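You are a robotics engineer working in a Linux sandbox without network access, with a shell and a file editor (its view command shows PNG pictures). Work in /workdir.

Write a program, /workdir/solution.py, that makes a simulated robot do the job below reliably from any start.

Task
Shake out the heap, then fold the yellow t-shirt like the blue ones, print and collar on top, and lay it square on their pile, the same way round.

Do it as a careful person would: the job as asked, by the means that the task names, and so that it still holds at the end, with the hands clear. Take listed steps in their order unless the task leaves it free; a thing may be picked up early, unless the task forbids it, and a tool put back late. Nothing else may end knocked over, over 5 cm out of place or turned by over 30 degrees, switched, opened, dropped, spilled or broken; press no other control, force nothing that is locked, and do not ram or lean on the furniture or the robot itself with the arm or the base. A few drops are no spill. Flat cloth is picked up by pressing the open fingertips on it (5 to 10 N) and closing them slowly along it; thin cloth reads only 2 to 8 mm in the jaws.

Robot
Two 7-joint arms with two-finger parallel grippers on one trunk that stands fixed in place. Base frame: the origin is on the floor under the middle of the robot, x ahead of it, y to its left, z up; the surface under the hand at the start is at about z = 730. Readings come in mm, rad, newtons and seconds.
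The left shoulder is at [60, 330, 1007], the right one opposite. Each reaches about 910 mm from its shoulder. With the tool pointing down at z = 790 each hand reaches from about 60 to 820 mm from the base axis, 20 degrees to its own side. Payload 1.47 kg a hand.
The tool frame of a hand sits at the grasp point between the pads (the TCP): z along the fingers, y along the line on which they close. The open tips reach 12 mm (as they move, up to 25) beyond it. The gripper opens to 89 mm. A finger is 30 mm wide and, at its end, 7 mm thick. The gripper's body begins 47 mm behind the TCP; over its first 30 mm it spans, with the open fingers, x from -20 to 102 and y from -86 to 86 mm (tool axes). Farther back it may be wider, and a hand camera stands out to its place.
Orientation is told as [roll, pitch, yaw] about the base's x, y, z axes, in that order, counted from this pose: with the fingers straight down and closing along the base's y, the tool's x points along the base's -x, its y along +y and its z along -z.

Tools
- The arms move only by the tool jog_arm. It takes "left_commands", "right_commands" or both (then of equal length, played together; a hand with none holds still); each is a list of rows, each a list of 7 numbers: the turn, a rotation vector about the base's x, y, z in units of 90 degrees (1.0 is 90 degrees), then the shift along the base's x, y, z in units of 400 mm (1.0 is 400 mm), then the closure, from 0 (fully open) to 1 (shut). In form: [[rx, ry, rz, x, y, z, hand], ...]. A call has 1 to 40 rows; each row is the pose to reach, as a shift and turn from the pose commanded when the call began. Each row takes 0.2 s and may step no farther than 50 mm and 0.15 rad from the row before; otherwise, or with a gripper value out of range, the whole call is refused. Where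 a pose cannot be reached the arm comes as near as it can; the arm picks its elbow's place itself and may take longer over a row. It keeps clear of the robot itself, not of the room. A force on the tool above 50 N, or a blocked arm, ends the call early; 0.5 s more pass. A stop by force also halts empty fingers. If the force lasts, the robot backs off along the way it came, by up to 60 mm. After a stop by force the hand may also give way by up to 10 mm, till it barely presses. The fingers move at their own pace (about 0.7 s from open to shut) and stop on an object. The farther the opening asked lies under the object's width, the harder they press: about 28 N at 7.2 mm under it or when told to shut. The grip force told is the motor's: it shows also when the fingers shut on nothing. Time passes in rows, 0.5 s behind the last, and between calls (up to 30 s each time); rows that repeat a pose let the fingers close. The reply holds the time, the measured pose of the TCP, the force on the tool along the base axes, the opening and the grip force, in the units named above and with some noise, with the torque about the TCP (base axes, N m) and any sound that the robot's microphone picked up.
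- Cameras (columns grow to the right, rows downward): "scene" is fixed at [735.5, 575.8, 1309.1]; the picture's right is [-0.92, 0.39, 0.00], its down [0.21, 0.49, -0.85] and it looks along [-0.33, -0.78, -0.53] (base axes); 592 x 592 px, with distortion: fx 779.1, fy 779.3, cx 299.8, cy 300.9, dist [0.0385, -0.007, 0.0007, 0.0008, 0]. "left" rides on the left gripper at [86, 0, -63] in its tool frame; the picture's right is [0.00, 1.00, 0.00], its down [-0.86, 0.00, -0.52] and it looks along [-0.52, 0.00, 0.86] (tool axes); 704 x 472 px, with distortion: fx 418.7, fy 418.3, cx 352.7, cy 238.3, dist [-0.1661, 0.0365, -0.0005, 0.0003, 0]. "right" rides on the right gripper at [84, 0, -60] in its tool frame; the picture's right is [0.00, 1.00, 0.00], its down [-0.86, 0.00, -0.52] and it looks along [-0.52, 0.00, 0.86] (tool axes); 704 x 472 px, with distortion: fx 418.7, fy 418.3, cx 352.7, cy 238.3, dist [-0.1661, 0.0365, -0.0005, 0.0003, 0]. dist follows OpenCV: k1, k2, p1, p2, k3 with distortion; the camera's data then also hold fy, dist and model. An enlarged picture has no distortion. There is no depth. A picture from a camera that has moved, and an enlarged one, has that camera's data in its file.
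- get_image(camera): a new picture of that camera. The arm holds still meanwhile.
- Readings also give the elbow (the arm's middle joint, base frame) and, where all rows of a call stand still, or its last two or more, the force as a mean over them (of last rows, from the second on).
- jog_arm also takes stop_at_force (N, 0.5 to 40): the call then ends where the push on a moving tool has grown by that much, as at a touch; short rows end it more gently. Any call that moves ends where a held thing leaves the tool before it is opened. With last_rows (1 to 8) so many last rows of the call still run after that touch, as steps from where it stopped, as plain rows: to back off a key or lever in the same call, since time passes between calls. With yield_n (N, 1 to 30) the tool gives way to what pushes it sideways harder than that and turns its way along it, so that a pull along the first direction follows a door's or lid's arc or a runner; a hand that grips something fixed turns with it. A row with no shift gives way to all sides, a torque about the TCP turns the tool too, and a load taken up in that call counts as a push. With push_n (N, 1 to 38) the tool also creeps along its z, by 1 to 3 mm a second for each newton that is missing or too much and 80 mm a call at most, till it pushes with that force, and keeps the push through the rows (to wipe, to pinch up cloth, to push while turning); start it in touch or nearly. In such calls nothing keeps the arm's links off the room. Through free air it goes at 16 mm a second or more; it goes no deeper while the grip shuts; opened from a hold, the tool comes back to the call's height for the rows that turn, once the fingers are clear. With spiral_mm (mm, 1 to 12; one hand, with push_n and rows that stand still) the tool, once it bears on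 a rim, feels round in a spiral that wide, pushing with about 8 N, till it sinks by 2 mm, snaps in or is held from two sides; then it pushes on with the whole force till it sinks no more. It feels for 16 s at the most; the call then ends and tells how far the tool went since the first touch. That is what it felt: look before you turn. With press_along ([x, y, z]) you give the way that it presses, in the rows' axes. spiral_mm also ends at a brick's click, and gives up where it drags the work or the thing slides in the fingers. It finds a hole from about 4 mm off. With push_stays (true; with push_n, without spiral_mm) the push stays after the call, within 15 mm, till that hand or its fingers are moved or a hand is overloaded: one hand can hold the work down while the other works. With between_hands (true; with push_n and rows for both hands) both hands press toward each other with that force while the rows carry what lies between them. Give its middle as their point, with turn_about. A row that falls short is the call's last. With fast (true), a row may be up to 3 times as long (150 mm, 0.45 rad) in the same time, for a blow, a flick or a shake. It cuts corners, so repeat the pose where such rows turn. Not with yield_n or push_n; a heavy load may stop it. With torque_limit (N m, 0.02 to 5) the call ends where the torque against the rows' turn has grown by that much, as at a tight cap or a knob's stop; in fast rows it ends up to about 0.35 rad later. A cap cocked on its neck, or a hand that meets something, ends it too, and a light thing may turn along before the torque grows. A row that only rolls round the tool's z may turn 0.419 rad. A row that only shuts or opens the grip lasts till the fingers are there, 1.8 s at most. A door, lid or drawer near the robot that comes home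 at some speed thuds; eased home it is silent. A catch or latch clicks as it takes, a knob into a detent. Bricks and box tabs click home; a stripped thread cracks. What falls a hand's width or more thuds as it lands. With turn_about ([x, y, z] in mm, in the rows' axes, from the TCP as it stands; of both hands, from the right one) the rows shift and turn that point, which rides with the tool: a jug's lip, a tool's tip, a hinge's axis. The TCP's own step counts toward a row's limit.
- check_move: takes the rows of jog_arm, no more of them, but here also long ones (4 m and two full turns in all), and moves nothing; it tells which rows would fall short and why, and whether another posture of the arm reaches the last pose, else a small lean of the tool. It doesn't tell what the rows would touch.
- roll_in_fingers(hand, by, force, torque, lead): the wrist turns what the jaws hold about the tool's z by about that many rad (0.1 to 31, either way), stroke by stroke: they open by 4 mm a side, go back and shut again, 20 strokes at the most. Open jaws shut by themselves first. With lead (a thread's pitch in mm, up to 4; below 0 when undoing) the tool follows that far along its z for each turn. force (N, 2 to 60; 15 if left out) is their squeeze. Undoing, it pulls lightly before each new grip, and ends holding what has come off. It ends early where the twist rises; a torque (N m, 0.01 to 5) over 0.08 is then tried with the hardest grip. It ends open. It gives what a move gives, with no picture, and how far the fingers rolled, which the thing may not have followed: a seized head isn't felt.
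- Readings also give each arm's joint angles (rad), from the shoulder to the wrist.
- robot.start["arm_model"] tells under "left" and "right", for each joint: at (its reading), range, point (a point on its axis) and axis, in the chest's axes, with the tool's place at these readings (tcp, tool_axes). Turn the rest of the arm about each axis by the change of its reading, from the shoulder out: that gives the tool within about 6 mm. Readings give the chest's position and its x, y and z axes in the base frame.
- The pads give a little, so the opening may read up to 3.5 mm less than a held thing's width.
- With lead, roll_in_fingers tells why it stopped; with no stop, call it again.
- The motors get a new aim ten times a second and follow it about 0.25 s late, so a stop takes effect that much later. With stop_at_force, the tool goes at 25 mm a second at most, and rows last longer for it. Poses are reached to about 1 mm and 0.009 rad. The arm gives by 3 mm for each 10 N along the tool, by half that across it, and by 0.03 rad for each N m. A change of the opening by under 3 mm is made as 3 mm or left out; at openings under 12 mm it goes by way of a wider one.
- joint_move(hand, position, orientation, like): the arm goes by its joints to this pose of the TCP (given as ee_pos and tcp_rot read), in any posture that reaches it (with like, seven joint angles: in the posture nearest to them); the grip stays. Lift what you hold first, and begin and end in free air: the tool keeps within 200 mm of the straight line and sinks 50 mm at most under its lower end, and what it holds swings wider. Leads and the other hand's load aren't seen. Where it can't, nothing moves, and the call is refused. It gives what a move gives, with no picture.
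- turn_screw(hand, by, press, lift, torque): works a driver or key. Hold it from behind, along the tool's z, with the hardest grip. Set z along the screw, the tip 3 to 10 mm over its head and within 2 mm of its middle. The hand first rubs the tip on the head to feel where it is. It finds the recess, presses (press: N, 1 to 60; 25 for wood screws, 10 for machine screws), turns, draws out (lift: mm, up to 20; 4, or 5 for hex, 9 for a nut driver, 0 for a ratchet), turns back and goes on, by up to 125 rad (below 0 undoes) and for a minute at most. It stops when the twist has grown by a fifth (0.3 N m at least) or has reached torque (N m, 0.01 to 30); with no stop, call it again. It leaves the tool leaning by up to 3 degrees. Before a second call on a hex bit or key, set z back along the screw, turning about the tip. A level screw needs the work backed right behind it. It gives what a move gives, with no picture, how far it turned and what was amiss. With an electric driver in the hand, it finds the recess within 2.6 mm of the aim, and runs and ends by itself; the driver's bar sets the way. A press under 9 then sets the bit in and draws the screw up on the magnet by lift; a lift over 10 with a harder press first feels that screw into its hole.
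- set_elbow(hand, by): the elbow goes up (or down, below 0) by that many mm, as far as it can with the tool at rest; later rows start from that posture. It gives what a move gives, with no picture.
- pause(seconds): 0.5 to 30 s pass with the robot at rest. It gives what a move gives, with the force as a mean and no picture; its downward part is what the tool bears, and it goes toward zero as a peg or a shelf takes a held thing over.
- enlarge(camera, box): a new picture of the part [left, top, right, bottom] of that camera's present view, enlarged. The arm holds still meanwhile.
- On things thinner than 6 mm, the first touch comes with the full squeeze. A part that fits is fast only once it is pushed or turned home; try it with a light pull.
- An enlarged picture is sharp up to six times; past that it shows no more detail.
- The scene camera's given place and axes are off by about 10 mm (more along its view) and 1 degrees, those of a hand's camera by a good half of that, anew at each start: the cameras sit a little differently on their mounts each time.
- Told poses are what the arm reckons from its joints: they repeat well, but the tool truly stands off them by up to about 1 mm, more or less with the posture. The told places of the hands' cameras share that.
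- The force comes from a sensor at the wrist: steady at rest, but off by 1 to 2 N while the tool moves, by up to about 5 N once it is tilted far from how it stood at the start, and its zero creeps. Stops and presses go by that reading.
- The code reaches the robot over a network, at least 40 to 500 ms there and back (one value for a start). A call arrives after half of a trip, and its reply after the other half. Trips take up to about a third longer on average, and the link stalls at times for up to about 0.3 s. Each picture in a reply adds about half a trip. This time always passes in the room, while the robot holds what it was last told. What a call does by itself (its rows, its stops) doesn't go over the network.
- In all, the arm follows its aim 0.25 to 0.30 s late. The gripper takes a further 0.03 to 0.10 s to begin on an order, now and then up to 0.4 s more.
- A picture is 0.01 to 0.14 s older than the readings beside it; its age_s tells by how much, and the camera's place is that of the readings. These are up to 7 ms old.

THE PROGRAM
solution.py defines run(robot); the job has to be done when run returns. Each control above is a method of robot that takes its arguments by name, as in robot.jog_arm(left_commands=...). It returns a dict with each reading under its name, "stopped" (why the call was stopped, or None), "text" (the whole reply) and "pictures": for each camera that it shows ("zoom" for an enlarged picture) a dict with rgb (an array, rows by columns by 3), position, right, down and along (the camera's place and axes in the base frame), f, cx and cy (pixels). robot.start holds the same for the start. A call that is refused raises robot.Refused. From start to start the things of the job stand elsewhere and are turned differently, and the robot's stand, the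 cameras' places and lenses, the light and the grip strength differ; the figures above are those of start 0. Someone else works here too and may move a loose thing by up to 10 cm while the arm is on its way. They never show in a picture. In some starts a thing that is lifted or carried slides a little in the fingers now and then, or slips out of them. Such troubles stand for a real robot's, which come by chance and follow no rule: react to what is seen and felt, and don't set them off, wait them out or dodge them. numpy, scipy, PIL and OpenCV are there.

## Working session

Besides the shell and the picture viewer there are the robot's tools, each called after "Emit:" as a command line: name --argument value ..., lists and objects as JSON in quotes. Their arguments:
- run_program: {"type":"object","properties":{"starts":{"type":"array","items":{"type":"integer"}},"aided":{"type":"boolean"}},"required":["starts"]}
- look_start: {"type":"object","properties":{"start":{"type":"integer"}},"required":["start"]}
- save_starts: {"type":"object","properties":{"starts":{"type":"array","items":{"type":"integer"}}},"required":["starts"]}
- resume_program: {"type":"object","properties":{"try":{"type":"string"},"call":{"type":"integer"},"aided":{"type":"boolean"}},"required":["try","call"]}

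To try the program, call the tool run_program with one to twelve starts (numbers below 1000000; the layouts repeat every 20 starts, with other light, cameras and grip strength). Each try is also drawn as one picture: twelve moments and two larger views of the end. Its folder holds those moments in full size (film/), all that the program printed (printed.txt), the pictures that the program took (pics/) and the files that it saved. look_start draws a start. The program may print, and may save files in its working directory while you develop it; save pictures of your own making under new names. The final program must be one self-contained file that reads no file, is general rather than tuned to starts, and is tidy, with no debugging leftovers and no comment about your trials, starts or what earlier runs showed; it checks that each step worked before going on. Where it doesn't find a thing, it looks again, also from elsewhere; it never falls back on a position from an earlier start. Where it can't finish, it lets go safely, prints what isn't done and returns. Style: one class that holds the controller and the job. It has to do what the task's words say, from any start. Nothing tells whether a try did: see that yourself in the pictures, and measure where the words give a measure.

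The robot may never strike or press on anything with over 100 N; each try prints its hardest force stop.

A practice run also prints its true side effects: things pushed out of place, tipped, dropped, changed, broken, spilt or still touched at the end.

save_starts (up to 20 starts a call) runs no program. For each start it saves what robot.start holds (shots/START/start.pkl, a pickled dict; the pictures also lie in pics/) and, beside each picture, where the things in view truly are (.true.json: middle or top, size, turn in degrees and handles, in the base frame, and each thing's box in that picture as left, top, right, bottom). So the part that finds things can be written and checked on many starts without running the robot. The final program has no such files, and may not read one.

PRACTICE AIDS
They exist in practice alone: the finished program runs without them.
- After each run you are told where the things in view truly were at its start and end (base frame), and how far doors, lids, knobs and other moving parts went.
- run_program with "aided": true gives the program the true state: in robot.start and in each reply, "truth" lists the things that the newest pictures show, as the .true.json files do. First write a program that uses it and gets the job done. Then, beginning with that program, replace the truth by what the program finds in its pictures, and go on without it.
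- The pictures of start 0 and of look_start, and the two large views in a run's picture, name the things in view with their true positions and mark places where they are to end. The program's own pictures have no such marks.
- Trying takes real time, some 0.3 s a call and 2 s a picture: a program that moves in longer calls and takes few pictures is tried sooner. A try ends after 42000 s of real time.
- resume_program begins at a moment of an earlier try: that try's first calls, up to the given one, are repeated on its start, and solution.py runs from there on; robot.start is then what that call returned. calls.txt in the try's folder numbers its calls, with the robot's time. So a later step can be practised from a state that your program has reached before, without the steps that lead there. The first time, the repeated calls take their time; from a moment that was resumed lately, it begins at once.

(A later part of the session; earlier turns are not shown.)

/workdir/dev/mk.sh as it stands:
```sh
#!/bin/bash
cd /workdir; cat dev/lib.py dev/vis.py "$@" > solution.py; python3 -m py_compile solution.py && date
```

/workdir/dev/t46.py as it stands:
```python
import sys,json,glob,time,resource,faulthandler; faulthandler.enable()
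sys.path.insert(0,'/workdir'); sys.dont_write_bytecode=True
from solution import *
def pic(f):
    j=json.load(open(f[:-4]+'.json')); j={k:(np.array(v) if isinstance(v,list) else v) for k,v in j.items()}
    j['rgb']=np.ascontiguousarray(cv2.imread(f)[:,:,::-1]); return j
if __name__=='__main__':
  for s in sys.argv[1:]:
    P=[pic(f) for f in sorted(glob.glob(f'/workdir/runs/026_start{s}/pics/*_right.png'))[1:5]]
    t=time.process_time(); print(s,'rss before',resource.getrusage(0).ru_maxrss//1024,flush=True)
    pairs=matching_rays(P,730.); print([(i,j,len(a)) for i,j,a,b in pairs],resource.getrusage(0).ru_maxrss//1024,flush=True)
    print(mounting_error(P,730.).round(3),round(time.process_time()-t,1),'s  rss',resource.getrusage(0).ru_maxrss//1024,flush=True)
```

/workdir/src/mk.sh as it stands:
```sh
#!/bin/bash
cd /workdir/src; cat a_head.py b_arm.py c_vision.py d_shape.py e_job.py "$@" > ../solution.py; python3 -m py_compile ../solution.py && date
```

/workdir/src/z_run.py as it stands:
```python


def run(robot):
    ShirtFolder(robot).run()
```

View /workdir/v/a.png

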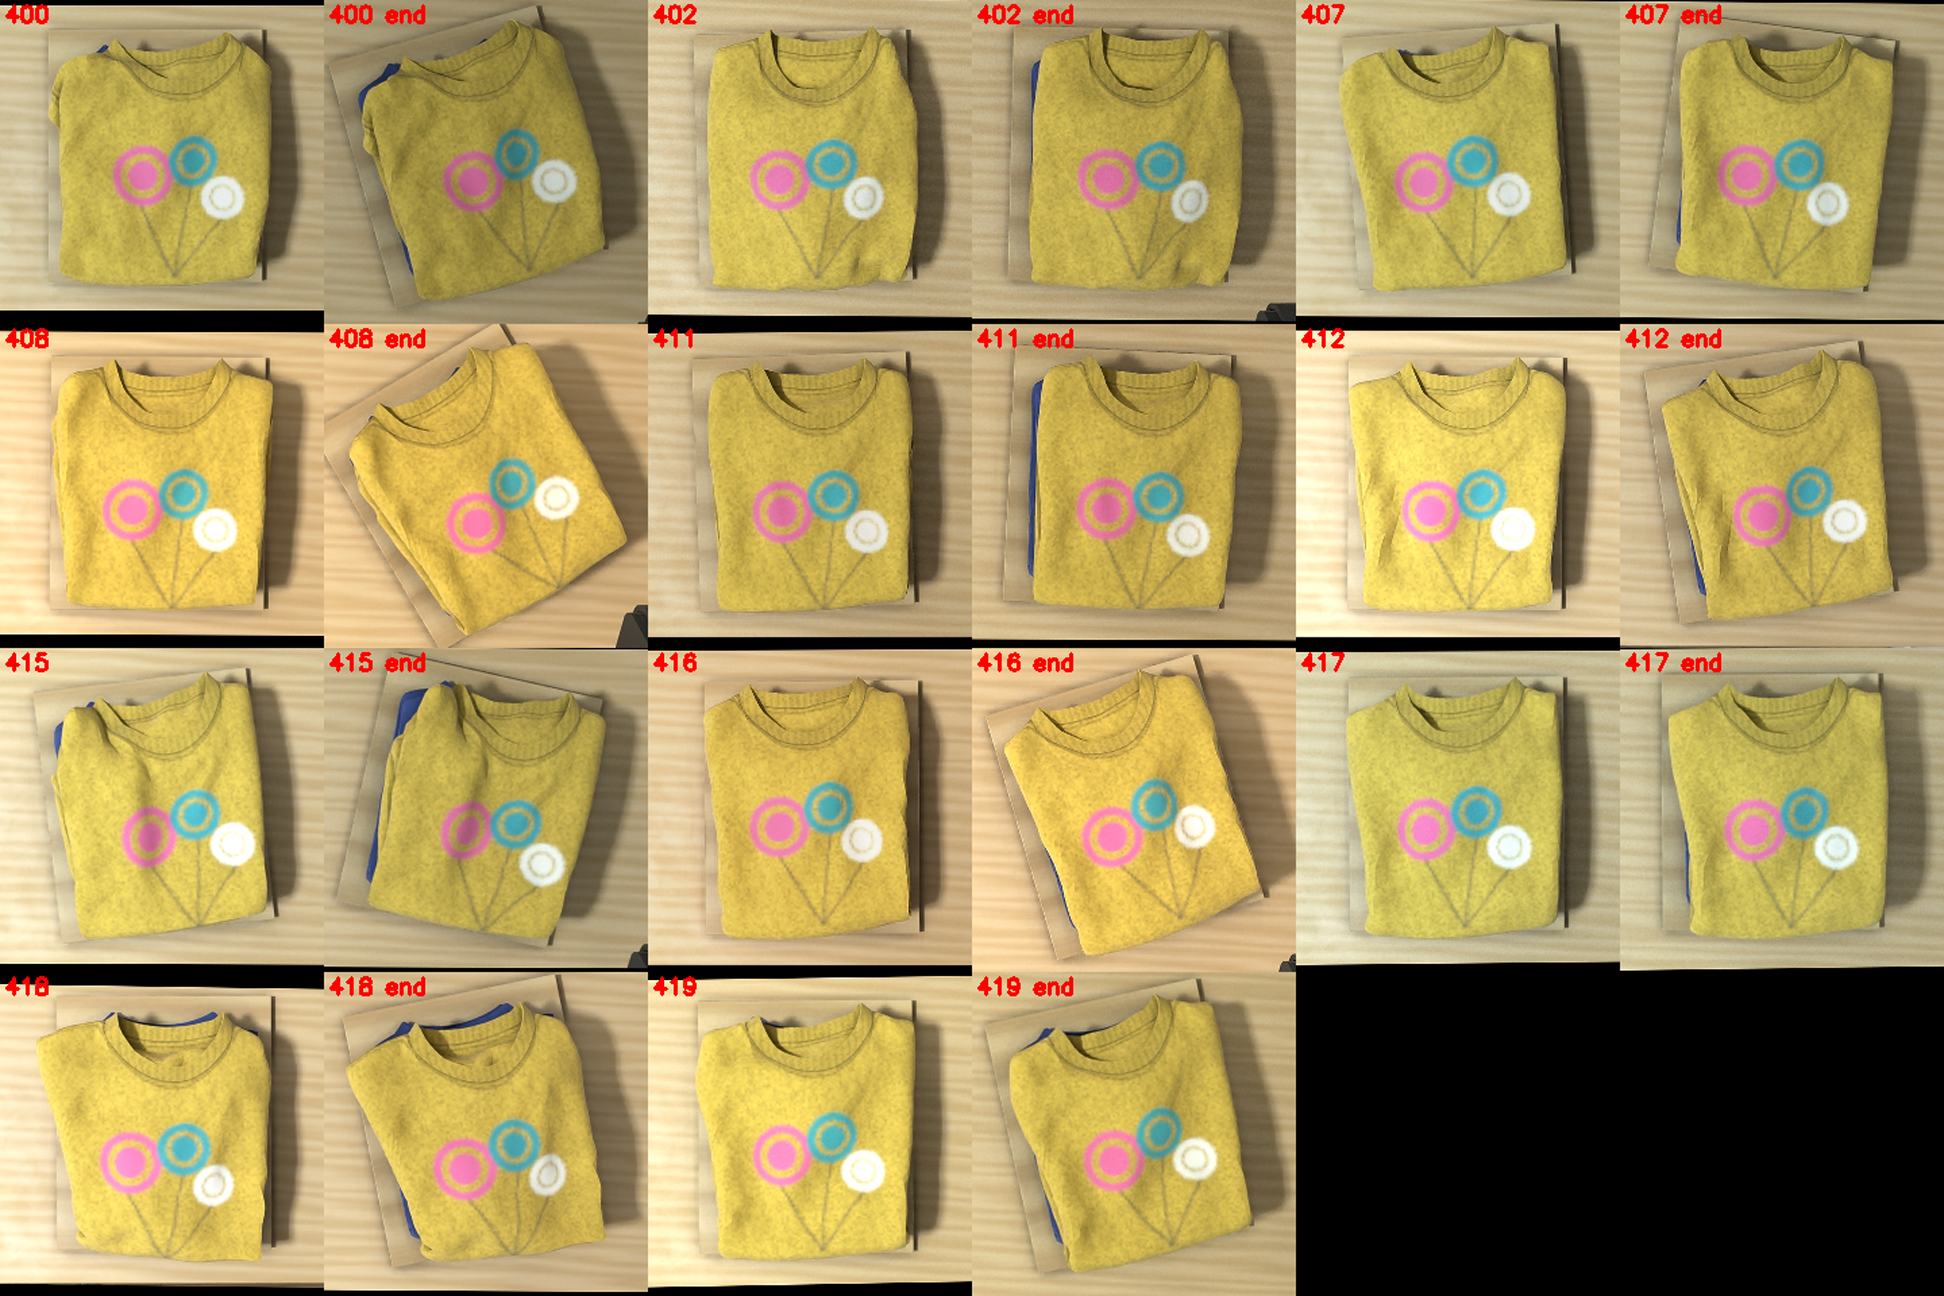

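```bash
cd /workdir; ls; cd src; ./mk.sh z_run.py; cd ..; wc solution.py; diff solution.py dev/final_026.py; python3 -c "import solution"; free -m; ps aux --sort=-%mem | head -5
```

```text
__pycache__
dev
pics
runs
shots
solution.py
src
start0
v
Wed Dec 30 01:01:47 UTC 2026
 1194  6153 60228 solution.py
16d15
< from scipy.spatial import KDTree
284,286c283
<         near = np.zeros((len(places_i), len(places_j)), np.uint8)
<         for row, neighbours in zip(near, KDTree(places_j).query_ball_point(places_i, 70)):
<             row[neighbours] = 1
---
>         near = (distance(places_i[:, None], places_j[None]) < 70).astype(np.uint8)
               total        used        free      shared  buff/cache   available
Mem:            3984         377        3367          13         470        3607
Swap:              0           0           0
USER       PID %CPU %MEM    VSZ   RSS TTY      STAT START   TIME COMMAND
root         1  0.4  0.3  66360 13616 ?        S<Ll Dec29   6:38 /process_api --firecracker-init --addr 0.0.0.0:2024 --max-ws-buffer-size 32768 --block-local-connections --log-vsock-port 5002 --control-vsock-port 5001 --listen-vsock-port 2024 --tcp-readiness-only --auth-required
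agent     8983  0.0  0.1   7112  4240 ?        R    01:01   0:00 ps aux --sort=-%mem
agent     1274  0.0  0.0   6016  3464 ?        Ss   Dec29   0:00 bash /dev/fd/3
```

Emit:
run_program --starts '[500,501,503,504,505,506,509,510,512,513,514,515]'

```text
start 500: the program ran to its end; ended at 294 s after 134 calls; force stops 0; side effects: none; picture: runs/027_start500/film.png
truly, at the start (base frame, mm): yellow t-shirt middle [521.0, -155.0, 758.0], its own corners (two of the hem, then the upper outer ends) [[490.0, -97.0, 732.0], [448.0, -178.0, 732.0], [449.0, -219.0, 731.0], [549.0, -66.0, 731.0]], the middle of its top edge [575.0, -241.0, 732.0], 21% lying open
truly, at the end (base frame, mm): yellow t-shirt middle [473.0, -719.0, 795.0], its own corners (two of the hem, then the upper outer ends) [[524.0, -682.0, 802.0], [564.0, -761.0, 784.0], [510.0, -693.0, 800.0], [491.0, -718.0, 793.0]], the middle of its top edge [579.0, -689.0, 784.0], 29% lying open

start 501: the program ran to its end; ended at 352 s after 147 calls; force stops 0; side effects: none; picture: runs/027_start501/film.png
truly, at the start (base frame, mm): yellow t-shirt middle [538.0, -153.0, 757.0], its own corners (two of the hem, then the upper outer ends) [[542.0, -144.0, 731.0], [496.0, -181.0, 731.0], [465.0, -205.0, 732.0], [610.0, -97.0, 731.0]], the middle of its top edge [431.0, -160.0, 733.0], 25% lying open
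truly, at the end (base frame, mm): yellow t-shirt middle [518.0, -754.0, 797.0], its own corners (two of the hem, then the upper outer ends) [[568.0, -697.0, 788.0], [623.0, -756.0, 786.0], [534.0, -714.0, 807.0], [570.0, -734.0, 796.0]], the middle of its top edge [611.0, -711.0, 784.0], 27% lying open

start 503: the program ran to its end; ended at 285 s after 136 calls; force stops 0; side effects: none; picture: runs/027_start503/film.png
truly, at the start (base frame, mm): yellow t-shirt middle [516.0, -151.0, 757.0], its own corners (two of the hem, then the upper outer ends) [[506.0, -145.0, 731.0], [537.0, -195.0, 731.0], [557.0, -230.0, 732.0], [469.0, -71.0, 731.0]], the middle of its top edge [507.0, -258.0, 733.0], 24% lying open
truly, at the end (base frame, mm): yellow t-shirt middle [482.0, -728.0, 795.0], its own corners (two of the hem, then the upper outer ends) [[565.0, -724.0, 796.0], [552.0, -797.0, 794.0], [546.0, -756.0, 800.0], [534.0, -691.0, 794.0]], the middle of its top edge [590.0, -746.0, 784.0], 30% lying open

start 504: the program ran to its end; ended at 330 s after 149 calls; force stops 0; side effects: none; picture: runs/027_start504/film.png
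truly, at the start (base frame, mm): yellow t-shirt middle [523.0, -148.0, 757.0], its own corners (two of the hem, then the upper outer ends) [[517.0, -139.0, 731.0], [522.0, -197.0, 731.0], [523.0, -238.0, 732.0], [518.0, -56.0, 731.0]], the middle of its top edge [467.0, -239.0, 733.0], 24% lying open
truly, at the end (base frame, mm): yellow t-shirt middle [527.0, -735.0, 794.0], its own corners (two of the hem, then the upper outer ends) [[592.0, -634.0, 788.0], [625.0, -736.0, 786.0], [559.0, -699.0, 796.0], [559.0, -731.0, 793.0]], the middle of its top edge [628.0, -691.0, 784.0], 28% lying open

start 505: the program ran to its end; ended at 310 s after 149 calls; force stops 0; side effects: none; picture: runs/027_start505/film.png
truly, at the start (base frame, mm): yellow t-shirt middle [509.0, -159.0, 757.0], its own corners (two of the hem, then the upper outer ends) [[499.0, -159.0, 731.0], [552.0, -183.0, 731.0], [588.0, -201.0, 732.0], [426.0, -119.0, 731.0]], the middle of its top edge [562.0, -252.0, 733.0], 24% lying open
truly, at the end (base frame, mm): yellow t-shirt middle [470.0, -806.0, 795.0], its own corners (two of the hem, then the upper outer ends) [[572.0, -800.0, 790.0], [542.0, -880.0, 791.0], [526.0, -784.0, 804.0], [512.0, -822.0, 796.0]], the middle of its top edge [573.0, -850.0, 784.0], 29% lying open

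start 506: the program ran to its end; ended at 377 s after 161 calls; force stops 0; side effects: none; picture: runs/027_start506/film.png
truly, at the start (base frame, mm): yellow t-shirt middle [528.0, -148.0, 757.0], its own corners (two of the hem, then the upper outer ends) [[525.0, -138.0, 731.0], [512.0, -195.0, 731.0], [502.0, -234.0, 732.0], [550.0, -59.0, 731.0]], the middle of its top edge [447.0, -219.0, 733.0], 24% lying open
truly, at the end (base frame, mm): yellow t-shirt middle [503.0, -776.0, 795.0], its own corners (two of the hem, then the upper outer ends) [[587.0, -752.0, 803.0], [592.0, -822.0, 789.0], [549.0, -741.0, 800.0], [552.0, -797.0, 802.0]], the middle of its top edge [612.0, -784.0, 784.0], 28% lying open

start 509: the program ran to its end; ended at 291 s after 134 calls; force stops 0; side effects: none; picture: runs/027_start509/film.png
truly, at the start (base frame, mm): yellow t-shirt middle [515.0, -178.0, 757.0], its own corners (two of the hem, then the upper outer ends) [[513.0, -189.0, 731.0], [550.0, -143.0, 731.0], [576.0, -113.0, 732.0], [456.0, -249.0, 731.0]], the middle of its top edge [619.0, -151.0, 733.0], 24% lying open
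truly, at the end (base frame, mm): yellow t-shirt middle [495.0, -862.0, 795.0], its own corners (two of the hem, then the upper outer ends) [[569.0, -826.0, 803.0], [581.0, -907.0, 787.0], [550.0, -823.0, 800.0], [555.0, -867.0, 789.0]], the middle of its top edge [607.0, -856.0, 784.0], 30% lying open

start 510: the program ran to its end; ended at 560 s after 215 calls; force stops 0; side effects: none; picture: runs/027_start510/film.png
truly, at the start (base frame, mm): yellow t-shirt middle [542.0, -161.0, 757.0], its own corners (two of the hem, then the upper outer ends) [[550.0, -154.0, 731.0], [492.0, -165.0, 731.0], [453.0, -171.0, 732.0], [632.0, -146.0, 731.0]], the middle of its top edge [445.0, -115.0, 733.0], 24% lying open
truly, at the end (base frame, mm): yellow t-shirt middle [481.0, -861.0, 794.0], its own corners (two of the hem, then the upper outer ends) [[545.0, -803.0, 787.0], [582.0, -898.0, 792.0], [531.0, -819.0, 800.0], [550.0, -852.0, 797.0]], the middle of its top edge [588.0, -837.0, 784.0], 30% lying open

start 512: the program ran to its end; ended at 366 s after 169 calls; force stops 0; side effects: none; picture: runs/027_start512/film.png
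truly, at the start (base frame, mm): yellow t-shirt middle [533.0, -172.0, 758.0], its own corners (two of the hem, then the upper outer ends) [[585.0, -212.0, 732.0], [589.0, -120.0, 732.0], [571.0, -84.0, 731.0], [545.0, -265.0, 731.0]], the middle of its top edge [447.0, -117.0, 732.0], 20% lying open
truly, at the end (base frame, mm): yellow t-shirt middle [440.0, -741.0, 795.0], its own corners (two of the hem, then the upper outer ends) [[516.0, -682.0, 793.0], [523.0, -769.0, 788.0], [477.0, -700.0, 800.0], [492.0, -744.0, 795.0]], the middle of its top edge [554.0, -728.0, 784.0], 29% lying open

start 513: the program ran to its end; ended at 361 s after 152 calls; force stops 0; side effects: none; picture: runs/027_start513/film.png
truly, at the start (base frame, mm): yellow t-shirt middle [533.0, -150.0, 757.0], its own corners (two of the hem, then the upper outer ends) [[533.0, -139.0, 731.0], [504.0, -190.0, 731.0], [484.0, -225.0, 732.0], [579.0, -70.0, 731.0]], the middle of its top edge [435.0, -195.0, 733.0], 25% lying open
truly, at the end (base frame, mm): yellow t-shirt middle [521.0, -728.0, 796.0], its own corners (two of the hem, then the upper outer ends) [[568.0, -683.0, 793.0], [625.0, -736.0, 787.0], [566.0, -676.0, 802.0], [553.0, -706.0, 790.0]], the middle of its top edge [626.0, -701.0, 784.0], 28% lying open

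start 514: the program ran to its end; ended at 753 s after 307 calls; force stops 0; side effects: none; picture: runs/027_start514/film.png
truly, at the start (base frame, mm): yellow t-shirt middle [532.0, -180.0, 757.0], its own corners (two of the hem, then the upper outer ends) [[540.0, -187.0, 731.0], [519.0, -132.0, 731.0], [506.0, -95.0, 732.0], [563.0, -267.0, 731.0]], the middle of its top edge [560.0, -77.0, 733.0], 24% lying open; die sandwich leaflet middle [959.0, 386.0, 863.0], turned -90.0 degrees
truly, at the end (base frame, mm): yellow t-shirt middle [505.0, -826.0, 795.0], its own corners (two of the hem, then the upper outer ends) [[585.0, -752.0, 786.0], [582.0, -839.0, 800.0], [542.0, -776.0, 804.0], [549.0, -809.0, 799.0]], the middle of its top edge [609.0, -797.0, 784.0], 28% lying open

start 515: the program ran to its end; ended at 326 s after 148 calls; force stops 0; side effects: none; picture: runs/027_start515/film.png
truly, at the start (base frame, mm): yellow t-shirt middle [518.0, -173.0, 758.0], its own corners (two of the hem, then the upper outer ends) [[482.0, -228.0, 732.0], [574.0, -227.0, 732.0], [608.0, -206.0, 731.0], [426.0, -190.0, 731.0]], the middle of its top edge [569.0, -85.0, 732.0], 20% lying open
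truly, at the end (base frame, mm): yellow t-shirt middle [449.0, -757.0, 794.0], its own corners (two of the hem, then the upper outer ends) [[542.0, -736.0, 792.0], [539.0, -818.0, 789.0], [492.0, -729.0, 798.0], [479.0, -764.0, 788.0]], the middle of its top edge [553.0, -794.0, 784.0], 28% lying open
```

```bash
cd /workdir; for d in runs/027_*; do echo "== $d: $(cat $d/printed.txt | head -20)"; done; cd dev; cat t47.py; python3 t47.py 027
```

```text
== runs/027_start500: 
== runs/027_start501: 
== runs/027_start503: 
== runs/027_start504: 
== runs/027_start505: 
== runs/027_start506: 
== runs/027_start509: 
== runs/027_start510: 
== runs/027_start512: 
== runs/027_start513: 
== runs/027_start514: 
== runs/027_start515: 
from t46 import *
import os
from multiprocessing import Pool
np.set_printoptions(precision=0,suppress=True)
run=sys.argv[1]
def one(d):
    s=d.split('start')[1]; F=sorted(glob.glob(d+'/pics/*_zoom.png'))
    if not F: return s+' none',[]
    m=mounting_error([pic(f) for f in sorted(glob.glob(d+'/pics/*_right.png'))[1:5]],730.)
    def cl(f,h,col):
        p=remount(pic(f),m); w=remount(pic(f'{d}/pics/{int(os.path.basename(f)[:3])-1:03d}_right.png'),m)
        return find_cloth(overhead(p,h),table_colour(overhead(w,h)),col),p
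    out=[]; ims=[]
    Z=[(f,pic(f)['position']) for f in F]
    for k,(f,pos) in enumerate(Z):
        if abs(pos[2]-1300)<25 and k>5:
            c,p=cl(f,794,'yellow')
            b=[g for g,q in Z[:k] if abs(q[2]-1200)<25][-1]; pc,_=cl(b,778,'blue')
            pile=max((read_box(pc,h) for h in (0,90)),key=lambda b:b.size[0]); pile=read_folded(pc,wrap(pile.frame[2]+180*(to_local(pile.frame,pc.printed.mean(0))[0]>0)))
            K=read_folded(c,pile.frame[2]); L=to_local(pile.frame,c.edge)
            out.append(f'{s} pile {pile.overall} packet {K.overall} box {K.size} out {K.sticking_out:.0f} turn {wrap(K.frame[2]-pile.frame[2]):.0f} off {to_local(pile.frame,K.frame[:2])} edges {L.min(0)+[114.5,94.5]} {L.max(0)-[114.5,94.5]}')
            for cc,t in ((c,s),(cl(F[-1],794,'yellow')[0],s+' end')):
                r,q=((MAP_CORNER-cc.points.mean(0))/PIXEL).astype(int); im=np.pad(cc.top,((130,130),(130,130),(0,0)))[r+10:r+250,q+10:q+250].copy(); cv2.putText(im,t,(3,16),0,.55,(255,0,0),2); ims.append(im)
    return '\n'.join(out),ims
R=Pool(2).map(one,sorted(glob.glob(f'/workdir/runs/{run}_start*')),1)
for o,_ in R: print(o)
ims=sum((i for _,i in R),[]); ims+=[ims[0]*0]*(-len(ims)%6)
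cv2.imwrite('/workdir/v/a.png',cv2.resize(np.vstack([np.hstack(ims[r:r+6]) for r in range(0,len(ims),6)]),None,fx=1.35,fy=1.35,interpolation=cv2.INTER_CUBIC)[:,:,::-1])multiprocessing.pool.RemoteTraceback: 
"""
Traceback (most recent call last):
  File "/workdir/dev/t47.py", line 17, in one
    c,p=cl(f,794,'yellow')
        ~~^^^^^^^^^^^^^^^^
  File "/workdir/dev/t47.py", line 11, in cl
    p=remount(pic(f),m); w=remount(pic(f'{d}/pics/{int(os.path.basename(f)[:3])-1:03d}_right.png'),m)
                                   ~~~^^^^^^^^^^^^^^^^^^^^^^^^^^^^^^^^^^^^^^^^^^^^^^^^^^^^^^^^^^^^
  File "/workdir/dev/t46.py", line 5, in pic
    j=json.load(open(f[:-4]+'.json')); j={k:(np.array(v) if isinstance(v,list) else v) for k,v in j.items()}
                ~~~~^^^^^^^^^^^^^^^^
FileNotFoundError: [Errno 2] No such file or directory: '/workdir/runs/027_start500/pics/156_right.json'
"""

The above exception was the direct cause of the following exception:

Traceback (most recent call last):
  File "/workdir/dev/t47.py", line 25, in <module>
    R=Pool(2).map(one,sorted(glob.glob(f'/workdir/runs/{run}_start*')),1)
FileNotFoundError: [Errno 2] No such file or directory: '/workdir/runs/027_start500/pics/156_right.json'
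```

```bash
cd /workdir; ls runs/027_start500/pics | tail -30; ls runs/026_start400/pics | tail -12; ls runs/027_start500; tail -25 runs/027_start500/calls.txt | cut -c1-200; df -h /workdir; for d in runs/027_*; do echo $d $(ls $d/pics | wc -l) $(ls $d/pics/*zoom.png | wc -l); done; cat dev/t46.py
```

```text
112_zoom.json
112_zoom.png
116_right.json
116_right.png
117_zoom.json
117_zoom.png
122_right.json
122_right.png
123_zoom.json
123_zoom.png
132_right.json
132_right.png
133_zoom.json
133_zoom.png
135_right.json
135_right.png
136_zoom.json
136_zoom.png
138_right.json
138_right.png
139_zoom.json
139_zoom.png
155_right.json
155_right.png
157_zoom.json
157_zoom.png
163_right.json
163_right.png
164_zoom.json
164_zoom.png
135_right.json
135_right.png
136_zoom.json
136_zoom.png
152_right.json
152_right.png
153_zoom.json
153_zoom.png
160_right.json
160_right.png
161_zoom.json
161_zoom.png
calls.txt
film
film.png
pics
printed.txt
solution.py
110 234.1 s jog_arm
111 234.3 s get_image
112 234.7 s enlarge
113 237.4 s jog_arm
114 246.0 s jog_arm
115 249.2 s jog_arm
116 251.8 s jog_arm
117 255.2 s jog_arm
118 257.3 s jog_arm
119 259.5 s jog_arm
120 261.8 s jog_arm
121 263.0 s jog_arm
122 265.3 s jog_arm
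123 267.7 s jog_arm
124 269.6 s jog_arm
125 273.0 s jog_arm
126 273.2 s get_image
127 273.5 s enlarge
128 276.5 s jog_arm
129 280.2 s jog_arm
130 287.6 s jog_arm
131 290.3 s jog_arm
132 290.5 s get_image
133 290.9 s enlarge
134 294.1 s jog_arm
Filesystem      Size  Used Avail Use% Mounted on
/dev/vda        252G   11G   71G  13% /
runs/027_start500 92 19
runs/027_start501 100 21
runs/027_start503 92 19
runs/027_start504 100 21
runs/027_start505 96 20
runs/027_start506 106 22
runs/027_start509 88 18
runs/027_start510 130 27
runs/027_start512 108 23
runs/027_start513 104 22
runs/027_start514 182 39
runs/027_start515 96 20
import sys,json,glob,time,resource,faulthandler; faulthandler.enable()
sys.path.insert(0,'/workdir'); sys.dont_write_bytecode=True
from solution import *
def pic(f):
    j=json.load(open(f[:-4]+'.json')); j={k:(np.array(v) if isinstance(v,list) else v) for k,v in j.items()}
    j['rgb']=np.ascontiguousarray(cv2.imread(f)[:,:,::-1]); return j
if __name__=='__main__':
  for s in sys.argv[1:]:
    P=[pic(f) for f in sorted(glob.glob(f'/workdir/runs/026_start{s}/pics/*_right.png'))[1:5]]
    t=time.process_time(); print(s,'rss before',resource.getrusage(0).ru_maxrss//1024,flush=True)
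    pairs=matching_rays(P,730.); print([(i,j,len(a)) for i,j,a,b in pairs],resource.getrusage(0).ru_maxrss//1024,flush=True)
    print(mounting_error(P,730.).round(3),round(time.process_time()-t,1),'s  rss',resource.getrusage(0).ru_maxrss//1024,flush=True)
```

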